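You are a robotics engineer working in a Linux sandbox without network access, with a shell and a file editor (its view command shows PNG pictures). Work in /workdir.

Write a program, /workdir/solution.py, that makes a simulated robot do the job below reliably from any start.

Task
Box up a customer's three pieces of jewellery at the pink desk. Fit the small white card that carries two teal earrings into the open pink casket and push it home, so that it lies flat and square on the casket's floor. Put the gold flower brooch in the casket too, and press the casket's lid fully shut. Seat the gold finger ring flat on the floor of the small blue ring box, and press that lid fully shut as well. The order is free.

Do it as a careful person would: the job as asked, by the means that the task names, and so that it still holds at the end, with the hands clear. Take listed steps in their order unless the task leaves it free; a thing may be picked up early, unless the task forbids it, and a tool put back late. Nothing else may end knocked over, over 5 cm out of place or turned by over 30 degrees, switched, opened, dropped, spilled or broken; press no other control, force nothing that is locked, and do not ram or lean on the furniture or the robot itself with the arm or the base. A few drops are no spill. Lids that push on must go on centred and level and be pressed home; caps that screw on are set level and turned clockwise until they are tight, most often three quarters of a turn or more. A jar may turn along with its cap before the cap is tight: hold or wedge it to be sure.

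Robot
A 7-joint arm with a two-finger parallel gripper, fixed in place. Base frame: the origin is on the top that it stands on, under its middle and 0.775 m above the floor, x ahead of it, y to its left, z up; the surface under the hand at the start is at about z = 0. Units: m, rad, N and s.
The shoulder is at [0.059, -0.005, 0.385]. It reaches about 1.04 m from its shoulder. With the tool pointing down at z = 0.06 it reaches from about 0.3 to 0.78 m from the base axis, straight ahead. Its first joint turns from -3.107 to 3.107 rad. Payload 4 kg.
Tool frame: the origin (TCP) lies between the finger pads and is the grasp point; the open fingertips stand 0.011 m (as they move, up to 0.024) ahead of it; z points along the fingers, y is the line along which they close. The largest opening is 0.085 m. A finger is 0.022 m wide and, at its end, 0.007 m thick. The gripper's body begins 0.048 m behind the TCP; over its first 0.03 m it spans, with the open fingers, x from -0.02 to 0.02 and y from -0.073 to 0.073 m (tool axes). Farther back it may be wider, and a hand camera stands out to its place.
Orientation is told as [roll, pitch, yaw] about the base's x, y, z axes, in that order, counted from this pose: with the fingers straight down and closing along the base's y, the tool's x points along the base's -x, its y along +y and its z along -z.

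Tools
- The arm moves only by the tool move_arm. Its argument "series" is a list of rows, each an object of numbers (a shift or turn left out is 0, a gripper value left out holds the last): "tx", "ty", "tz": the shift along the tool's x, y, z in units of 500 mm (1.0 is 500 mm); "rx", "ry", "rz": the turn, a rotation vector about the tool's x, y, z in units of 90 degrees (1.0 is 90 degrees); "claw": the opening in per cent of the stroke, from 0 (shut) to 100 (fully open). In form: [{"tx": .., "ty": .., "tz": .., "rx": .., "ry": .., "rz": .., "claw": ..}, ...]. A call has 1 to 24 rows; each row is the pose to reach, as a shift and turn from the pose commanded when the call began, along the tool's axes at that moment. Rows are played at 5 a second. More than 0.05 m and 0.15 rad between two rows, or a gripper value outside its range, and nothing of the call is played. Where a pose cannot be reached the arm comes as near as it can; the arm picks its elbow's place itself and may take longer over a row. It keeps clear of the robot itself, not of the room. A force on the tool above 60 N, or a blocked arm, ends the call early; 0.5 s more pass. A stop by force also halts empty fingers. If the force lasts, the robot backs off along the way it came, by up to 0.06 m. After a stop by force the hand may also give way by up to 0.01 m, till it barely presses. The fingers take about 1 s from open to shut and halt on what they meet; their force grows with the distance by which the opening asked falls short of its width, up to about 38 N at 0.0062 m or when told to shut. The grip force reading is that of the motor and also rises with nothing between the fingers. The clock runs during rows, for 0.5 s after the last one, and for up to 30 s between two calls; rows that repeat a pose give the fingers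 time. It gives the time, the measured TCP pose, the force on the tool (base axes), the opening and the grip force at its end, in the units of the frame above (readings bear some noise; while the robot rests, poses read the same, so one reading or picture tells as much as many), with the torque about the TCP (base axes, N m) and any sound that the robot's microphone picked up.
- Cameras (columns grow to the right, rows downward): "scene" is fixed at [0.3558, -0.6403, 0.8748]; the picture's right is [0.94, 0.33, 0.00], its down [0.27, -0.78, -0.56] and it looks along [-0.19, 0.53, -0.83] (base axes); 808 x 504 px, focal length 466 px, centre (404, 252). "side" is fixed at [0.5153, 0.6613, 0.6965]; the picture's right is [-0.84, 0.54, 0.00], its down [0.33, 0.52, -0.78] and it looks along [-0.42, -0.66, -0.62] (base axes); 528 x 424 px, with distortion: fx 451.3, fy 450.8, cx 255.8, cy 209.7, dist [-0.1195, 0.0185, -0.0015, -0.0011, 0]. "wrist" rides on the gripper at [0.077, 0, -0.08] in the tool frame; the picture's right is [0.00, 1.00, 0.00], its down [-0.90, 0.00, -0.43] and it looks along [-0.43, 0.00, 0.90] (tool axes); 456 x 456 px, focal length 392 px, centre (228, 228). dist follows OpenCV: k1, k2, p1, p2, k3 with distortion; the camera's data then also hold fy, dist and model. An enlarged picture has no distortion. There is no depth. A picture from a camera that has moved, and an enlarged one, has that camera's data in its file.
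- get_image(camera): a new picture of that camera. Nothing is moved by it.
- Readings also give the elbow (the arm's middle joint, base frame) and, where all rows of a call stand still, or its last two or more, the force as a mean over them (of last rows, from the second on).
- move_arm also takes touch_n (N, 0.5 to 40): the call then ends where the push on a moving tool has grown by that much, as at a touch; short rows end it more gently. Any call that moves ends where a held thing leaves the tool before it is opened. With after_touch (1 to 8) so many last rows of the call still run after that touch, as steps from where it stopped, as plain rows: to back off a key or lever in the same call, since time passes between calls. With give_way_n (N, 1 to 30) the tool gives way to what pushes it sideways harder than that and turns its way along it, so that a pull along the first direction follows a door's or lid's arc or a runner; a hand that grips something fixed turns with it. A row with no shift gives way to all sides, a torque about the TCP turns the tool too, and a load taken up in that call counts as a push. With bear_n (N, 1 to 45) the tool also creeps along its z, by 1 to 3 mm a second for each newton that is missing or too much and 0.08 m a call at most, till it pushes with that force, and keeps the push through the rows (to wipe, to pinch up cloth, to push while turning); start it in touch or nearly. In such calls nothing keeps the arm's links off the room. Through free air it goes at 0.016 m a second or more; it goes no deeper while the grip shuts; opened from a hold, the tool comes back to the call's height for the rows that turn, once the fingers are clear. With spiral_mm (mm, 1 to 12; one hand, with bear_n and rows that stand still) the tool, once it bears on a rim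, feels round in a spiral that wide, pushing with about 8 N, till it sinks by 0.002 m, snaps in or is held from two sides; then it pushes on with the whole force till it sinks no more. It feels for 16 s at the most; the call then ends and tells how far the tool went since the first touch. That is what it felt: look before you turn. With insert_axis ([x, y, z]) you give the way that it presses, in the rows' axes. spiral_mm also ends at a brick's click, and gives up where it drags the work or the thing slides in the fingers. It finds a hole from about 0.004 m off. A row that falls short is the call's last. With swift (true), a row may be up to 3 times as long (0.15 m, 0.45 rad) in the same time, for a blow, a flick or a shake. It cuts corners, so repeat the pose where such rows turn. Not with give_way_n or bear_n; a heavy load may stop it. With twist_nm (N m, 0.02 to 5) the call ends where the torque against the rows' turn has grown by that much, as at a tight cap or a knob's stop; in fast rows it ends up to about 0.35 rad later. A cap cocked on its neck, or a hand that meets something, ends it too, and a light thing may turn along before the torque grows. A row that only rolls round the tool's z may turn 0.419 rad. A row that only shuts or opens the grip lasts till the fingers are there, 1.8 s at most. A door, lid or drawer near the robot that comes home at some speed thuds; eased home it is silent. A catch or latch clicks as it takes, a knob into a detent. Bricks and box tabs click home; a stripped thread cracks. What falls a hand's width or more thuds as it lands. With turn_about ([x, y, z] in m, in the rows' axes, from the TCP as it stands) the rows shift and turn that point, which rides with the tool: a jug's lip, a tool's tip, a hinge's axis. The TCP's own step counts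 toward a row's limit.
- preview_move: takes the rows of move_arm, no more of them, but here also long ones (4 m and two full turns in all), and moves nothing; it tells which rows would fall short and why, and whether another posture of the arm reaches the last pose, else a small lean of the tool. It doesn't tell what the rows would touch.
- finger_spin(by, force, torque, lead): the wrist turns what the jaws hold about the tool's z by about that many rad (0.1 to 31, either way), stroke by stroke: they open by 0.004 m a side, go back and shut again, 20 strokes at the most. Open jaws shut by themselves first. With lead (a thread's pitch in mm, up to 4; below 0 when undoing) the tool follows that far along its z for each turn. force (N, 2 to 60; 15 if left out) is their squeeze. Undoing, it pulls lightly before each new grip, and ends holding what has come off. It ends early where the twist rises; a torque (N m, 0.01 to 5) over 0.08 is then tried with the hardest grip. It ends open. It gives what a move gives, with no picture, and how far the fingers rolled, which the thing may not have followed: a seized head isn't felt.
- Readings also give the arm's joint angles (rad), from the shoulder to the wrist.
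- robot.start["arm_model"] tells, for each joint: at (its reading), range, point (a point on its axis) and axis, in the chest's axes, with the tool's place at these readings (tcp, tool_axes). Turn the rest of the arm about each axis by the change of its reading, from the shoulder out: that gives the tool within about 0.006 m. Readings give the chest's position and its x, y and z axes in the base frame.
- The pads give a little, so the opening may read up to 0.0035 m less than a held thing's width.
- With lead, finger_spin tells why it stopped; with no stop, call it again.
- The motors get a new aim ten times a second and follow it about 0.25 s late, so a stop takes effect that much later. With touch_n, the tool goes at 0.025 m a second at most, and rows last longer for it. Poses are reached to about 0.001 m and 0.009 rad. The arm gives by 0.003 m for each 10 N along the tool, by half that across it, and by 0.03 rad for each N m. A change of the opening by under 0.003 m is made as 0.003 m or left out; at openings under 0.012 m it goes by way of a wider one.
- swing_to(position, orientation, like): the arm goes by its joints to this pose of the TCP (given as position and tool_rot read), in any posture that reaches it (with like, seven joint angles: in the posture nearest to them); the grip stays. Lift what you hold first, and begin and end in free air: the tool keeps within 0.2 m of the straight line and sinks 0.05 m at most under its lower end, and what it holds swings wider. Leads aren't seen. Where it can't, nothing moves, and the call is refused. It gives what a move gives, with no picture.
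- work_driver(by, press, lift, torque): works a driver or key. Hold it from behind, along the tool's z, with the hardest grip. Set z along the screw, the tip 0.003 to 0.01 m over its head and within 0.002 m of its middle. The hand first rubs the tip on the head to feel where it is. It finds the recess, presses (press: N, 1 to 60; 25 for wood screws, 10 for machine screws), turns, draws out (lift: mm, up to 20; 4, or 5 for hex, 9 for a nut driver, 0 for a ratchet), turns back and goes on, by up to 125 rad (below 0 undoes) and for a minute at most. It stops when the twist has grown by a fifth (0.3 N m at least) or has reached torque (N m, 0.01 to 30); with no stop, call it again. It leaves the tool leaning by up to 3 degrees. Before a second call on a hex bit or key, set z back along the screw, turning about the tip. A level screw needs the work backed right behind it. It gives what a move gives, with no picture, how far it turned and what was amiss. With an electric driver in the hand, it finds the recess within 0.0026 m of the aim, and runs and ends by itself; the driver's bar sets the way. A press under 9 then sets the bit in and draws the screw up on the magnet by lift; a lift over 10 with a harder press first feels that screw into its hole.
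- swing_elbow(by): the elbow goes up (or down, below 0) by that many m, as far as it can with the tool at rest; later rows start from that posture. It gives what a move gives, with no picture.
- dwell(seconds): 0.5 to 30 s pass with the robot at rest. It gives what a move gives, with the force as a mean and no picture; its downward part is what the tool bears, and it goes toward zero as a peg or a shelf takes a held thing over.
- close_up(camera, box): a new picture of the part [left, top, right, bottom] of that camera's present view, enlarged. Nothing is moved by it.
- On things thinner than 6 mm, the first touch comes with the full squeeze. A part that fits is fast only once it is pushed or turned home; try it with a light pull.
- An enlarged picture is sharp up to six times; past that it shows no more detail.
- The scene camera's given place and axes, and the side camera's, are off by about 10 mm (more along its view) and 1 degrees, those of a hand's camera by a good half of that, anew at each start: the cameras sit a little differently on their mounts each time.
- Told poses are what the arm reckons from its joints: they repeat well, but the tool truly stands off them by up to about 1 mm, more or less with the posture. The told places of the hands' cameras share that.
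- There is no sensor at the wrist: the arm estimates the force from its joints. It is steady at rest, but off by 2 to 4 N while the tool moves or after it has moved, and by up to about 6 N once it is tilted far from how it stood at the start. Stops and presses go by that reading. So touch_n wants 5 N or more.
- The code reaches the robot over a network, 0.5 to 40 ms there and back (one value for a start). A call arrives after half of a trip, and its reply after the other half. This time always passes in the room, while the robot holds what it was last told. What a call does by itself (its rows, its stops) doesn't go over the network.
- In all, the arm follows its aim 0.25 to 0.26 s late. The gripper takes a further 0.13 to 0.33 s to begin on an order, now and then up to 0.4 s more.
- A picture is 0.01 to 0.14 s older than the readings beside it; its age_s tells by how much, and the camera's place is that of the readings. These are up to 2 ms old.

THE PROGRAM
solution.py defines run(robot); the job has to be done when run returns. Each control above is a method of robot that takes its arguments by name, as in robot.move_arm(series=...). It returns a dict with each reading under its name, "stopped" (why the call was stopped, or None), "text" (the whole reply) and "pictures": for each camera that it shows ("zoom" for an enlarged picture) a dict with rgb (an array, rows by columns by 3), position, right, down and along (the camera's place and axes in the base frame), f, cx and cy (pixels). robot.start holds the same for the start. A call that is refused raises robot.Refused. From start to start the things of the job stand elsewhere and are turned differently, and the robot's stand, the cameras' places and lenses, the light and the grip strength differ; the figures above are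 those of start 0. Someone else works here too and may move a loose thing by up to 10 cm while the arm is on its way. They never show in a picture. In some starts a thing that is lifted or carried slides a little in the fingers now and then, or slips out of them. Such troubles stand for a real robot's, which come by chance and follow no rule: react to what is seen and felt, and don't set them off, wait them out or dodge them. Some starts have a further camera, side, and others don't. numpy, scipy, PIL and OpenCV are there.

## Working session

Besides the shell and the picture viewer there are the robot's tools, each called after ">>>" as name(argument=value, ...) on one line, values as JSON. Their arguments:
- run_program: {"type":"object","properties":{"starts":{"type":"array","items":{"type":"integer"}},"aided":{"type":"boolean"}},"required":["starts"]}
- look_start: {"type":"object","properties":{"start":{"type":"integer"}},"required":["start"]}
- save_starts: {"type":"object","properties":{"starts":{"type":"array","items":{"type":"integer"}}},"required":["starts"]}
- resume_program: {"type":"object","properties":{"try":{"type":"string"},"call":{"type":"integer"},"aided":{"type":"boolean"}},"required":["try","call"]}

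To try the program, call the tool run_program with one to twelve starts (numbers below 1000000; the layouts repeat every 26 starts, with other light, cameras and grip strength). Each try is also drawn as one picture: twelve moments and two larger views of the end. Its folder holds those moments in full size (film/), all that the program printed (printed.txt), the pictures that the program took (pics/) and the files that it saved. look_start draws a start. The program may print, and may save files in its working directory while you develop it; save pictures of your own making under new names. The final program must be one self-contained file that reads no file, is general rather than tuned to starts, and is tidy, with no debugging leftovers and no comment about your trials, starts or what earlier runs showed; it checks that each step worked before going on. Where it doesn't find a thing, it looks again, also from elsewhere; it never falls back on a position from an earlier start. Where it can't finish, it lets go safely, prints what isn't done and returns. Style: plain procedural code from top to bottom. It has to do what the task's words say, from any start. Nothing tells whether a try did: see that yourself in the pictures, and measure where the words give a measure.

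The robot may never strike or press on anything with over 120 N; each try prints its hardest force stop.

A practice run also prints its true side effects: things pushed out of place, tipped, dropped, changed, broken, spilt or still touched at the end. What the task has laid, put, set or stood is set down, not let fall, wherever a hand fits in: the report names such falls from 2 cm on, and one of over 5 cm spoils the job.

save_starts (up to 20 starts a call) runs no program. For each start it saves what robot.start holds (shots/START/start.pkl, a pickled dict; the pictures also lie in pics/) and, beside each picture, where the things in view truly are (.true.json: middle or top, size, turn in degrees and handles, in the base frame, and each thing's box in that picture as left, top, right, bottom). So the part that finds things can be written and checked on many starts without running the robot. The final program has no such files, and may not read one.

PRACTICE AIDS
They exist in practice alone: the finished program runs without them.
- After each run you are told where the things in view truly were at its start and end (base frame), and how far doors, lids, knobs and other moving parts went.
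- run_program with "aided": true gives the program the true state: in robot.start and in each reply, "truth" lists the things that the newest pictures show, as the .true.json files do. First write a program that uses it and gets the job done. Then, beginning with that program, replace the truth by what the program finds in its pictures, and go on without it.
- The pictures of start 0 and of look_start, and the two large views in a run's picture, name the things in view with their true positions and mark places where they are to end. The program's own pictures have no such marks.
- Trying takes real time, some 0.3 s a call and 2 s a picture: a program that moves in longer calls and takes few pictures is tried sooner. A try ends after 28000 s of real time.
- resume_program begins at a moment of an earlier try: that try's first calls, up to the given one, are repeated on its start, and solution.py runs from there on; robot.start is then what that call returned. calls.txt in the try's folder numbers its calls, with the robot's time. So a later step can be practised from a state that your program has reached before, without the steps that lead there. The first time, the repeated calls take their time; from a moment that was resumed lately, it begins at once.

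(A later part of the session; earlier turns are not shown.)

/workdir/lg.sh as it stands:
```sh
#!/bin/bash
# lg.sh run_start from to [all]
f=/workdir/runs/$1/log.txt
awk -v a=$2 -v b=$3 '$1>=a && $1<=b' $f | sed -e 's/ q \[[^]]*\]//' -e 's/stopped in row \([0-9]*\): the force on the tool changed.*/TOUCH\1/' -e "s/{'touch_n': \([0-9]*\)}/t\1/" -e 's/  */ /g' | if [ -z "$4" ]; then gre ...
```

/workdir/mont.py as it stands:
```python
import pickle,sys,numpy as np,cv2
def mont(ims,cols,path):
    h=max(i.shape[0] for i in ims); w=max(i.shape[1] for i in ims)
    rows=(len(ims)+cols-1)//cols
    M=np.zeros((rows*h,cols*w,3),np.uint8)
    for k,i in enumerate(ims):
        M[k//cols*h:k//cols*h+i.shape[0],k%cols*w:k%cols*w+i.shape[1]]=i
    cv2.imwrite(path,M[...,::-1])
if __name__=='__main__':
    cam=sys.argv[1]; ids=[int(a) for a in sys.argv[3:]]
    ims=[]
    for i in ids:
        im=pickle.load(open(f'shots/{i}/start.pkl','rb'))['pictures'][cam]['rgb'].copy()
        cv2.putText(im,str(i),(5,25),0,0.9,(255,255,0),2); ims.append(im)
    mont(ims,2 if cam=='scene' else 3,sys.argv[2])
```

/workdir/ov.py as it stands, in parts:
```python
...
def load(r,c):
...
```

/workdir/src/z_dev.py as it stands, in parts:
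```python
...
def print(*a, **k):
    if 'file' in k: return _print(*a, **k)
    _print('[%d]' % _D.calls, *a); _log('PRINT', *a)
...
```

>>> run_program(starts=[5,25,1,2], aided=true)

```text
start 5: the program ran to its end; ended at 300 s after 187 calls; force stops 0; side effects: none; picture: runs/011_start5/film.png
truly, at the start (base frame, m): drop earring card middle [0.226, -0.248, 0.005], turned -135.0 degrees; pink trinket casket top [0.283, -0.099, 0.024], turned -45.0 degrees; flower brooch middle [0.238, 0.109, 0.005], turned 36.0 degrees; pink trinket casket lid middle [0.327, -0.055, 0.078], turned to 100.0 degrees (shut 0.0, open 100.0); finger ring middle [0.446, -0.231, 0.003], turned -58.0 degrees; blue ring box top [0.403, -0.191, 0.012], turned -135.0 degrees; blue ring box lid middle [0.431, -0.219, 0.043], turned to 100.0 degrees (shut 0.0, open 100.0); owl picture tile middle [0.509, -0.306, 0.14], turned -138.0 degrees; cash register seven key middle [0.529, -0.403, 0.155], slid to -0.0 (shut 0.0, open 0.003); church picture tile middle [0.431, -0.384, 0.14], turned -133.0 degrees; rose picture tile middle [0.586, -0.229, 0.14], turned -127.0 degrees; cash register four key middle [0.5, -0.433, 0.142], slid to -0.0 (shut 0.0, open 0.003); cash register eight key middle [0.559, -0.433, 0.155], slid to -0.0 (shut 0.0, open 0.003); lace box lid middle [0.492, -0.306, 0.082], turned -133.0 degrees; cash register five key middle [0.529, -0.462, 0.142], slid to -0.0 (shut 0.0, open 0.003); cash register one key middle [0.47, -0.463, 0.129], slid to -0.0 (shut 0.0, open 0.003)
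truly, at the end (base frame, m): drop earring card middle [0.295, -0.112, 0.029], turned 135.0 degrees; pink trinket casket top [0.282, -0.099, 0.024], turned -45.0 degrees; flower brooch middle [0.258, -0.072, 0.029], turned -67.0 degrees; pink trinket casket lid middle [0.282, -0.099, 0.057], turned to -0.0 degrees (shut 0.0, open 100.0); finger ring middle [0.381, -0.17, 0.015], turned 165.0 degrees; blue ring box top [0.38, -0.168, 0.012], turned -135.0 degrees; blue ring box lid middle [0.38, -0.168, 0.033], turned to -0.0 degrees (shut 0.0, open 100.0); trinket casket middle [0.282, -0.099, 0.02], turned -45.0 degrees; card terminal ok key middle [0.389, -0.031, 0.02], slid to -0.0 (shut 0.0, open 0.003); ring box middle [0.38, -0.168, 0.01], turned -135.0 degrees; card terminal middle [0.442, -0.046, 0.021], turned -127.0 degrees; marker cap middle [0.497, 0.114, 0.164], turned -135.0 degrees; owl picture tile middle [0.509, -0.306, 0.14], turned -138.0 degrees; size marker middle [0.411, 0.05, 0.009], turned -85.0 degrees; hand gel cap middle [0.569, -0.111, 0.097], turned -135.0 degrees; size marker middle [0.455, 0.026, 0.009], turned -115.0 degrees
truly, parts that move: pink trinket casket lid turns from 0 (shut) to 100 (open) degrees: 100 at the start, -0 to 100 on the way, -0 at the end; blue ring box lid turns from 0 (shut) to 100 (open) degrees: 100 at the start, -0 to 100 on the way, -0 at the end; cash register seven key slides from 0 (shut) to 3 (open) mm: -0 at the start, -0 to -0 on the way, -0 at the end; cash register four key slides from 0 (shut) to 3 (open) mm: -0 at the start, -0 to -0 on the way, -0 at the end; cash register eight key slides from 0 (shut) to 3 (open) mm: -0 at the start, -0 to -0 on the way, -0 at the end; cash register five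 key slides from 0 (shut) to 3 (open) mm: -0 at the start, -0 to -0 on the way, -0 at the end; cash register one key slides from 0 (shut) to 3 (open) mm: -0 at the start, -0 to -0 on the way, -0 at the end; cash register nine key slides from 0 (shut) to 3 (open) mm: -0 at the start, -0 to -0 on the way, -0 at the end
[187] All three pieces are packed and both lids are shut.

start 25: the program ran to its end; ended at 283 s after 177 calls; force stops 0; side effects: none; picture: runs/011_start25/film.png
truly, at the start (base frame, m): drop earring card middle [0.265, -0.237, 0.005], turned 113.0 degrees; pink trinket casket top [0.283, -0.099, 0.024], turned -45.0 degrees; flower brooch middle [0.293, 0.243, 0.005], turned -130.0 degrees; pink trinket casket lid middle [0.327, -0.055, 0.078], turned to 100.0 degrees (shut 0.0, open 100.0); finger ring middle [0.417, -0.264, 0.003], turned 176.0 degrees; blue ring box top [0.403, -0.191, 0.012], turned -135.0 degrees; blue ring box lid middle [0.431, -0.219, 0.043], turned to 100.0 degrees (shut 0.0, open 100.0); owl picture tile middle [0.509, -0.306, 0.14], turned -138.0 degrees; church picture tile middle [0.431, -0.384, 0.14], turned -133.0 degrees; cash register seven key middle [0.53, -0.403, 0.155], slid to -0.0 (shut 0.0, open 0.003); rose picture tile middle [0.586, -0.229, 0.14], turned -127.0 degrees; cash register four key middle [0.5, -0.433, 0.142], slid to -0.0 (shut 0.0, open 0.003); cash register eight key middle [0.559, -0.433, 0.155], slid to -0.0 (shut 0.0, open 0.003); lace box lid middle [0.492, -0.306, 0.082], turned -133.0 degrees; cash register five key middle [0.529, -0.462, 0.142], slid to -0.0 (shut 0.0, open 0.003); cash register one key middle [0.47, -0.463, 0.129], slid to -0.0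 (shut 0.0, open 0.003)
truly, at the end (base frame, m): drop earring card middle [0.296, -0.113, 0.029], turned 135.0 degrees; pink trinket casket top [0.283, -0.099, 0.024], turned -45.0 degrees; flower brooch middle [0.261, -0.076, 0.029], turned 87.0 degrees; pink trinket casket lid middle [0.283, -0.099, 0.057], turned to -0.0 degrees (shut 0.0, open 100.0); finger ring middle [0.379, -0.167, 0.015], turned 22.0 degrees; blue ring box top [0.378, -0.167, 0.012], turned -135.0 degrees; blue ring box lid middle [0.378, -0.167, 0.033], turned to -0.0 degrees (shut 0.0, open 100.0); trinket casket middle [0.283, -0.099, 0.02], turned -45.0 degrees; card terminal ok key middle [0.389, -0.031, 0.02], slid to -0.0 (shut 0.0, open 0.003); ring box middle [0.378, -0.167, 0.01], turned -135.0 degrees; card terminal middle [0.442, -0.046, 0.021], turned -127.0 degrees; marker cap middle [0.497, 0.114, 0.164], turned -135.0 degrees; owl picture tile middle [0.509, -0.306, 0.14], turned -138.0 degrees; size marker middle [0.411, 0.05, 0.009], turned -85.0 degrees; hand gel cap middle [0.569, -0.11, 0.097], turned -135.0 degrees; church picture tile middle [0.431, -0.384, 0.14], turned -133.0 degrees
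truly, parts that move: pink trinket casket lid turns from 0 (shut) to 100 (open) degrees: 100 at the start, -0 to 100 on the way, -0 at the end; blue ring box lid turns from 0 (shut) to 100 (open) degrees: 100 at the start, -0 to 100 on the way, -0 at the end; cash register seven key slides from 0 (shut) to 3 (open) mm: -0 at the start, -0 to -0 on the way, -0 at the end; cash register four key slides from 0 (shut) to 3 (open) mm: -0 at the start, -0 to -0 on the way, -0 at the end; cash register eight key slides from 0 (shut) to 3 (open) mm: -0 at the start, -0 to -0 on the way, -0 at the end; cash register five key slides from 0 (shut) to 3 (open) mm: -0 at the start, -0 to -0 on the way, -0 at the end; cash register one key slides from 0 (shut) to 3 (open) mm: -0 at the start, -0 to -0 on the way, -0 at the end; card terminal ok key slides from 0 (shut) to 3 (open) mm: -0 at the start, -0 to -0 on the way, -0 at the end
[177] All three pieces are packed and both lids are shut.

start 1: the program ran to its end; ended at 240 s after 161 calls; force stops 0; side effects: none; picture: runs/011_start1/film.png
truly, at the start (base frame, m): drop earring card middle [-0.051, -0.179, 0.005], turned 20.0 degrees; pink trinket casket top [0.13, -0.27, 0.024], turned -90.0 degrees; flower brooch middle [0.285, -0.185, 0.005], turned -177.0 degrees; pink trinket casket lid middle [0.193, -0.27, 0.078], turned to 100.0 degrees (shut 0.0, open 100.0); finger ring middle [0.023, -0.313, 0.003], turned 166.0 degrees; blue ring box top [0.15, -0.42, 0.012], turned 180.0 degrees; blue ring box lid middle [0.15, -0.46, 0.043], turned to 100.0 degrees (shut 0.0, open 100.0); church picture tile middle [0.033, -0.576, 0.14], turned -178.0 degrees; owl picture tile middle [0.143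, -0.576, 0.14], turned 177.0 degrees; lace box lid middle [0.132, -0.564, 0.082], turned -178.0 degrees; lace-covered box middle [0.132, -0.564, 0.041], turned -178.0 degrees; ring box middle [0.15, -0.42, 0.01], turned 180.0 degrees; pink desk middle drawer middle [-0.002, -0.37, -0.105], slid to 0.0 (shut 0.0, open 0.22); trinket casket middle [0.13, -0.27, 0.02], turned -90.0 degrees; cash register item key middle [0.047, -0.784, 0.142], slid to -0.0 (shut 0.0, open 0.003)
truly, at the end (base frame, m): drop earring card middle [0.129, -0.29, 0.029], turned -90.0 degrees; pink trinket casket top [0.13, -0.27, 0.024], turned -90.0 degrees; flower brooch middle [0.127, -0.234, 0.029], turned 157.0 degrees; pink trinket casket lid middle [0.13, -0.27, 0.057], turned to -0.0 degrees (shut 0.0, open 100.0); finger ring middle [0.15, -0.422, 0.015], turned -179.0 degrees; blue ring box top [0.15, -0.42, 0.012], turned 180.0 degrees; blue ring box lid middle [0.15, -0.42, 0.033], turned to -0.0 degrees (shut 0.0, open 100.0); trinket casket middle [0.13, -0.27, 0.02], turned -90.0 degrees; card terminal ok key middle [0.253, -0.297, 0.02], slid to -0.0 (shut 0.0, open 0.003); ring box middle [0.15, -0.42, 0.01], turned 180.0 degrees; card terminal middle [0.28, -0.345, 0.021], turned -172.0 degrees; marker cap middle [0.432, -0.271, 0.164], turned 180.0 degrees; owl picture tile middle [0.143, -0.576, 0.14], turned 177.0 degrees; size marker middle [0.326, -0.256, 0.009], turned -130.0 degrees; hand gel cap middle [0.324, -0.48, 0.097], turned 180.0 degrees; size marker middle [0.34, -0.303, 0.009], turned -160.0 degrees
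truly, parts that move: pink trinket casket lid turns from 0 (shut) to 100 (open) degrees: 100 at the start, -0 to 100 on the way, -0 at the end; blue ring box lid turns from 0 (shut) to 100 (open) degrees: 100 at the start, -0 to 100 on the way, -0 at the end; pink desk middle drawer slides from 0 (shut) to 220 (open) mm: 0 at the start, 0 to 0 on the way, 0 at the end; cash register item key slides from 0 (shut) to 3 (open) mm: -0 at the start, -0 to -0 on the way, -0 at the end; card terminal ok key slides from 0 (shut) to 3 (open) mm: -0 at the start, -0 to -0 on the way, -0 at the end; cash register clear key slides from 0 (shut) to 3 (open) mm: -0 at the start, -0 to -0 on the way, -0 at the end; cash register seven key slides from 0 (shut) to 3 (open) mm: -0 at the start, -0 to -0 on the way, -0 at the end; cash register four key slides from 0 (shut) to 3 (open) mm: -0 at the start, -0 to -0 on the way, -0 at the end
[161] All three pieces are packed and both lids are shut.

start 2: the program ran to its end; ended at 246 s after 164 calls; force stops 0; side effects: none; picture: runs/011_start2/film.png
truly, at the start (base frame, m): drop earring card middle [0.229, -0.235, 0.005], turned 21.0 degrees; pink trinket casket top [0.283, -0.099, 0.024], turned -45.0 degrees; flower brooch middle [0.332, 0.0, 0.005], turned 57.0 degrees; pink trinket casket lid middle [0.327, -0.055, 0.078], turned to 100.0 degrees (shut 0.0, open 100.0); finger ring middle [0.34, -0.339, 0.003], turned -164.0 degrees; blue ring box top [0.403, -0.191, 0.012], turned -135.0 degrees; blue ring box lid middle [0.431, -0.219, 0.043], turned to 100.0 degrees (shut 0.0, open 100.0); church picture tile middle [0.431, -0.384, 0.14], turned -133.0 degrees; cash register one key middle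 [0.47, -0.463, 0.129], slid to -0.0 (shut 0.0, open 0.003); cash register four key middle [0.5, -0.433, 0.142], slid to -0.0 (shut 0.0, open 0.003); cash register seven key middle [0.53, -0.403, 0.155], slid to -0.0 (shut 0.0, open 0.003); owl picture tile middle [0.509, -0.306, 0.14], turned -138.0 degrees; cash register two key middle [0.5, -0.492, 0.129], slid to -0.0 (shut 0.0, open 0.003); cash register five key middle [0.529, -0.462, 0.142], slid to -0.0 (shut 0.0, open 0.003); cash register eight key middle [0.559, -0.433, 0.155], slid to -0.0 (shut 0.0, open 0.003); lace box lid middle [0.492, -0.306, 0.082], turned -133.0 degrees
truly, at the end (base frame, m): drop earring card middle [0.294, -0.112, 0.029], turned -45.0 degrees; pink trinket casket top [0.281, -0.097, 0.024], turned -45.0 degrees; flower brooch middle [0.255, -0.074, 0.029], turned -89.0 degrees; pink trinket casket lid middle [0.281, -0.098, 0.057], turned to -0.0 degrees (shut 0.0, open 100.0); blue ring box top [0.403, -0.191, 0.012], turned -135.0 degrees; blue ring box lid middle [0.403, -0.191, 0.033], turned to -0.0 degrees (shut 0.0, open 100.0); trinket casket middle [0.281, -0.097, 0.02], turned -45.0 degrees; card terminal ok key middle [0.389, -0.031, 0.02], slid to -0.0 (shut 0.0, open 0.003); ring box middle [0.403, -0.191, 0.01], turned -135.0 degrees; card terminal middle [0.442, -0.046, 0.021], turned -127.0 degrees; marker cap middle [0.497, 0.114, 0.164], turned -135.0 degrees; owl picture tile middle [0.509, -0.306, 0.14], turned -138.0 degrees; size marker middle [0.411, 0.05, 0.009], turned -85.0 degrees; hand gel cap middle [0.569, -0.11, 0.097], turned -135.0 degrees; size marker middle [0.455, 0.026, 0.009], turned -115.0 degrees; church picture tile middle [0.431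, -0.384, 0.14], turned -133.0 degrees
truly, parts that move: pink trinket casket lid turns from 0 (shut) to 100 (open) degrees: 100 at the start, -0 to 100 on the way, -0 at the end; blue ring box lid turns from 0 (shut) to 100 (open) degrees: 100 at the start, -0 to 100 on the way, -0 at the end; cash register one key slides from 0 (shut) to 3 (open) mm: -0 at the start, -0 to -0 on the way, -0 at the end; cash register four key slides from 0 (shut) to 3 (open) mm: -0 at the start, -0 to -0 on the way, -0 at the end; cash register seven key slides from 0 (shut) to 3 (open) mm: -0 at the start, -0 to -0 on the way, -0 at the end; cash register two key slides from 0 (shut) to 3 (open) mm: -0 at the start, -0 to -0 on the way, -0 at the end; cash register five key slides from 0 (shut) to 3 (open) mm: -0 at the start, -0 to -0 on the way, -0 at the end; cash register eight key slides from 0 (shut) to 3 (open) mm: -0 at the start, -0 to -0 on the way, -0 at the end
[69] pack: the ring slipped out of the fingers
[164] All three pieces are packed and both lids are shut.
```

```bash
cd /workdir; ./lg.sh 010_start19 118 131 a | grep -v 'choose\|>>' | cut -c1-110; ./lg.sh 010_start2 213 228 a | grep -v 'choose\|>>'| cut -c1-110 | head -16;  ./lg.sh 010_start23 36 52 a | grep -v 'choose\|>>'| cut -c1-110 | head -16; grep -h 'swin\|unwind' runs/011*/log.txt | sed -e 's/ w .*q / /' | cut -c1-130 | head -8
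```

```text
118 193.9 move 1 [ 0.2265 -0.2811 0.0907] w 0.044 F [-1.7 -1.3 0. ] 
119 193.9 scan card score 1.08 [ 0.2224 -0.2841 3.7525] err [ 0.4 -0.1 2. ] z0.005
119 193.9 edges card crisp 0.88 moved [-0.6 -0.3 -1.9] err [-0.3 -0.4 0.1] z0.005
120 194.9 move 1 [ 0.2278 -0.2807 0.0907] w 0.044 F [-1.6 -1.9 0.3] 
121 197.8 move 12 t8 [ 0.2275 -0.2811 0.0313] w 0.044 F [-0.5 -0.7 1.1] 
122 201.3 move 13 t6 [ 0.2287 -0.28 0.022 ] w 0.044 F [-0.3 -1.9 1.1] TOUCH13
123 202.0 move 1 [ 0.226 -0.2808 0.0247] w 0.044 F [ 0.6 -1.5 -0.5] 
124 203.6 move 1 [ 0.2265 -0.2809 0.0248] w 0.0 F [ 0.2 -1.5 -0.1] 
125 205.1 move 1 [ 0.2265 -0.2809 0.0248] w 0.044 F [ 0.2 -1.4 -0.1] 
125 205.1 PRINT pack: the fingers closed to 0 mm, which is not the card
126 206.7 move 5 t15 [ 0.2266 -0.281 0.0445] w 0.044 F [-0.6 -1.8 -0.9] 
127 209.2 move 6 t15 [ 0.2265 -0.2807 0.0953] w 0.044 F [ 0.1 -1.1 -0.6] 
128 210.7 move 4 [ 0.226 -0.2805 0.2198] w 0.044 F [-0.5 -1.4 -1.1] 
129 216.1 move 24 [ 0.2525 -0.2644 0.2194] w 0.044 F [-2. -1.7 0.9] 
130 217.2 move 3 [ 0.2557 -0.2625 0.2198] w 0.044 F [-1.3 -0.4 -0.5] 
131 219.6 move 9 [ 0.237 -0.2752 0.092 ] w 0.044 F [-0.2 -0.8 0.5] 
213 315.7 scan card score 1.03 [ 0.2276 -0.2368 1.9199] err [-1.4 -1.8 -1. ] z0.005
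213 315.7 edges card crisp 0.67 moved [-0. 2.3 1.3] err [-1.4 0.5 0.3] z0.005
214 316.5 move 1 [ 0.2308 -0.2406 0.0914] w 0.0444 F [-1.1 -0.1 2. ] 
215 319.7 move 13 t8 [ 0.2299 -0.2412 0.0305] w 0.0444 F [-0.9 -1.3 2. ] 
216 322.9 move 12 t6 [ 0.2297 -0.2409 0.0222] w 0.0444 F [-2.2 -0.9 2.5] TOUCH12
217 323.7 move 1 [ 0.2306 -0.2412 0.0245] w 0.0444 F [-0.5 -0.7 0.6] 
218 325.2 move 1 [ 0.2306 -0.2412 0.0245] w 0.0 F [-0.5 -0.6 0.6] 
219 326.8 move 1 [ 0.2307 -0.2413 0.0244] w 0.0437 F [-0.5 -0.6 0.6] 
219 326.8 PRINT pack: the fingers closed to 0 mm, which is not the card
220 328.3 move 5 t15 [ 0.2306 -0.2411 0.0451] w 0.0437 F [-2.8 0.7 0.8] 
221 330.9 move 6 t15 [ 0.2302 -0.2411 0.0948] w 0.0437 F [-2.1 -0.7 1. ] 
222 332.0 move 2 [ 0.2337 -0.2501 0.0919] w 0.0437 F [-0.7 0.5 1.8] 
223 332.0 scan card score 0.05 [ 0.2476 -0.2205 1.309 ] err [ 84.6 -27.5 -33. ] z0.005
225 333.5 move 4 [ 0.2422 -0.2719 0.2197] w 0.0437 F [0. 0.6 1. ] 
226 335.8 move 9 [ 0.2551 -0.1874 0.2335] w 0.0437 F [-0.5 -1.2 1.2] 
228 335.8 scan card score 0.04 [ 0.2096 -0.2145 2.3562] err [ 46.6 -21.5 27. ] z0.005
 36 51.1 move 1 [0.1553 0.2142 0.0912] w 0.0363 F [-0.3 2.3 -1.2] 
 37 51.1 scan ring score 1.55 [0.1416 0.2163 0. ] err [ 2.6 -1.7 -70. ] z0.003
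 38 51.9 move 1 [0.158 0.2137 0.0914] w 0.0363 F [-1.4 2.3 -3.5] 
 39 55.1 move 13 t8 [0.1438 0.2163 0.0327] w 0.0363 F [-0.2 3.1 -2.1] 
 40 57.9 move 12 t6 [0.1417 0.2163 0.025 ] w 0.0363 F [-0.8 0.3 -0.3] TOUCH11
 41 58.6 move 1 [0.1407 0.2165 0.0283] w 0.0363 F [-1.7 0.9 -2.5] 
 42 60.3 move 1 [0.1413 0.2158 0.0314] w 0.0 F [-1.7 1.7 7. ] 
 43 62.1 move 1 [0.1412 0.2157 0.0317] w 0.036 F [-1.6 2.2 -4. ] 
 43 62.1 PRINT pack: the fingers closed to 0 mm, which is not the ring
 44 63.4 move 4 t15 [0.141 0.2155 0.0484] w 0.036 F [-0.7 2.8 -2.2] 
 45 66.0 move 5 t15 [0.1539 0.2135 0.0966] w 0.036 F [ 0. 2.1 -2. ] 
 46 67.2 move 1 [0.1596 0.2126 0.1176] w 0.036 F [-0.8 2.1 -1.3] 
 47 68.7 move 5 [0.1631 0.2247 0.1167] w 0.036 F [-0.2 2.1 -1.5] 
 48 69.7 move 2 [0.1577 0.2213 0.0911] w 0.036 F [ 3.1 3.5 -0.3] 
 49 69.7 scan ring score 1.71 [0.1404 0.2039 0. ] err [ 1.4 -0.1 -87. ] z0.003
 50 70.5 move 1 [0.155 0.2101 0.0921] w 0.036 F [ 0.1 2.1 -2.9] 
 21  20.6     swin 0 {'by': 0.3} [0.3897 0.0104 0.3097] [-0.96  0.07 -1.01  2.21  0.1   0.64 -0.09]  
 22  21.4     swin 0 {'by': 0.3} [0.3897 0.0104 0.3098] [-0.96  0.07 -1.01  2.21  0.1   0.64 -0.09]  
 24  22.3     swin 0 {'by': 0.3} [0.3897 0.0104 0.3098] [-0.96  0.07 -1.01  2.21  0.1   0.64 -0.09]  
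 26  24.8     swin 0 {'by': 0.3} [0.3331 0.1835 0.3096] [-0.55  0.1  -1.2   2.21  0.18  0.64 -0.17]  
 28  26.3     swin 0 {'by': 0.3} [0.3331 0.1835 0.3094] [-0.59  0.1  -1.23  2.22  0.18  0.63 -0.16]  
 30  29.9     swin 0 {'by': 0.3} [0.3331 0.1834 0.3094] [-0.59  0.1  -1.23  2.22  0.18  0.63 -0.16]  
 35  42.3     swin 0 {'by': 0.3} [ 0.0774 -0.2687  0.233 ] [-2.13  0.27 -0.39  2.3  -0.26  0.65  1.96]  
148 217.2     swin 0 {'by': 0.3} [ 0.1045 -0.29    0.2196] [-2.24  0.41 -0.81  2.26 -2.92 -0.58  1.29]  
```

View /workdir/runs/011_start5/film.png

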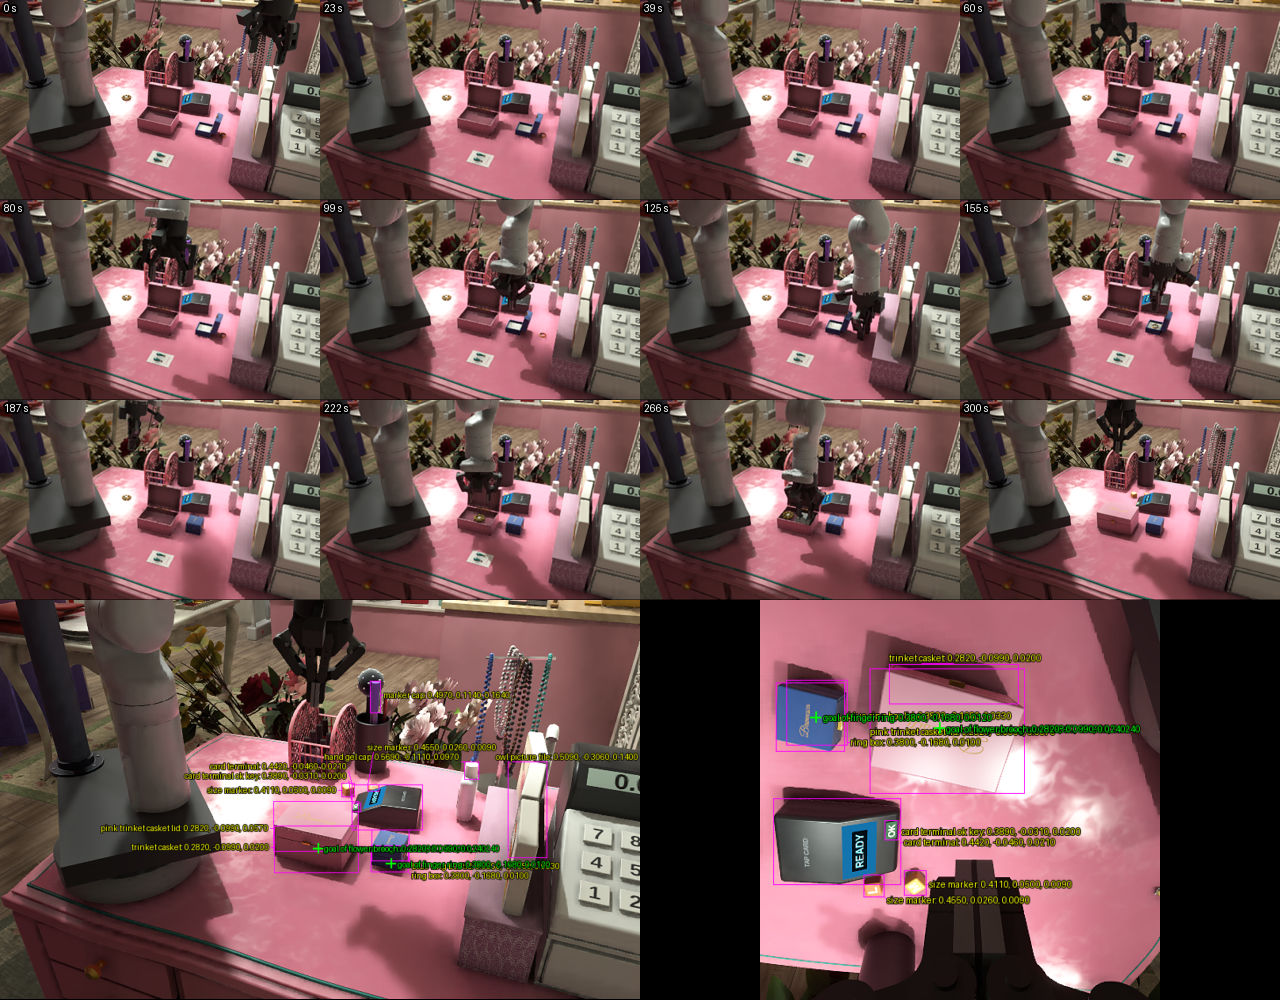

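```bash
cd /workdir
python3 - <<'EOF'
from ov import *
for r,cs,n in (('010_start19',(119,132,135),'card'),('010_start23',(37,49),'ring'),('010_start1',(39,51),'ring'),('010_start2',(213,223),'card')):
    for c in cs:
        try:
            v,view,tr=load(r,c); print(r,c,tr.get(n))
        except Exception as e: pass
EOF
./lg.sh 010_start19 132 140 | cut -c1-100; ./lg.sh 010_start1 39 45 a | cut -c1-100
```

```text
010_start19 119 [ 0.222      -0.284       3.71755131]
010_start19 132 [ 0.315      -0.274       3.75245789]
010_start23 37 [0.139      0.218      1.22173048]
010_start23 49 [0.139      0.204      1.51843645]
010_start1 39 [ 0.023      -0.313       4.46804289]
010_start1 51 [-0.059      -0.315       4.53785606]
010_start2 213 [ 0.229      -0.235       1.93731547]
010_start2 223 [ 0.163      -0.193       1.88495559]
132 219.6 scan card score 0.04 [ 0.2067 -0.2674 2.8798] err [-108.3 6.6 -50. ] z0.005
133 219.6 >> find card
133 219.6 choose 0.02 own 0.00 crowd [0.] head 30 pitch 15 roll -0 r 0.354 az -83 tw 113
137 222.7 scan card score 0.03 [ 0.2417 -0.2764 0.5236] err [-73.3 -2.4 175. ] z0.005
137 222.7 choose 0.07 own 0.07 crowd [0.] head 30 pitch 15 roll -0 r 0.368 az -68 tw 98
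140 224.6 scan card score 1.08 [ 0.315 -0.2739 3.7525] err [0. 0.1 0. ] z0.005
140 224.6 edges card crisp 0.92 moved [-1.6 -0.8 -0.4] err [-1.6 -0.6 -0.4] z0.005
140 224.6 choose 0.57 own 0.55 crowd [0. 0.] head 35 pitch -10 roll -0 r 0.387 az -38 tw 73
 39 47.6 scan ring score 1.94 [ 0.0222 -0.3132 0. ] err [ -0.8 -0.2 104. ] z0.003
 40 48.4 move 1 [ 0.0133 -0.3074 0.0922] w 0.0364 F [ 1.1 -2.6 -0.2] 
 41 51.5 move 13 t8 [ 0.0209 -0.3121 0.0317] w 0.0364 F [0.9 0.3 0. ] 
 42 54.4 move 12 t6 [ 0.022 -0.3139 0.0246] w 0.0364 F [ 1.8 -1.1 -0.5] TOUCH12
 43 55.1 move 1 [ 0.0229 -0.3127 0.0277] w 0.0364 F [ 0.4 -0.8 -0.5] 
 44 56.6 move 1 [ 0.0229 -0.3127 0.0276] w 0.0 F [ 0.3 -0.8 -0.5] 
 45 57.9 move 1 [ 0.0229 -0.3127 0.0276] w 0.036 F [ 0.3 -0.8 -0.6] 
 45 57.9 PRINT pack: the fingers closed to 0 mm, which is not the ring
 45 57.9 >> back_off
```

```bash
cd /workdir && ls && cat build.sh && wc -l src/*
```

```text
base.py
build.sh
cal0.py
cal1.py
cal2.py
cal3.py
core.py
e1.py
e2.py
e3.py
e4.py
e5.py
ed.py
ef.py
ev.py
fg.py
lg.sh
log.txt
mm.py
mont.py
or1.py
ov.py
pics
plan.py
runs
s2.py
shots
solution.py
src
start0
summ.py
sv.py
t1.py
t2.py
t3.py
t4.py
t5.py
t6.py
v
#!/bin/bash
cd /workdir; cat src/[a-f]_*.py > core.py
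if [ "$1" = dev ]; then cat core.py src/z_dev.py $2 > solution.py; else cp core.py solution.py; fi
python3 -c "import solution"
  169 src/a_head.py
  204 src/b_see.py
  140 src/c_map.py
  221 src/d_move.py
  183 src/e_find.py
  329 src/f_job.py
   64 src/z_dev.py
 1310 total
```

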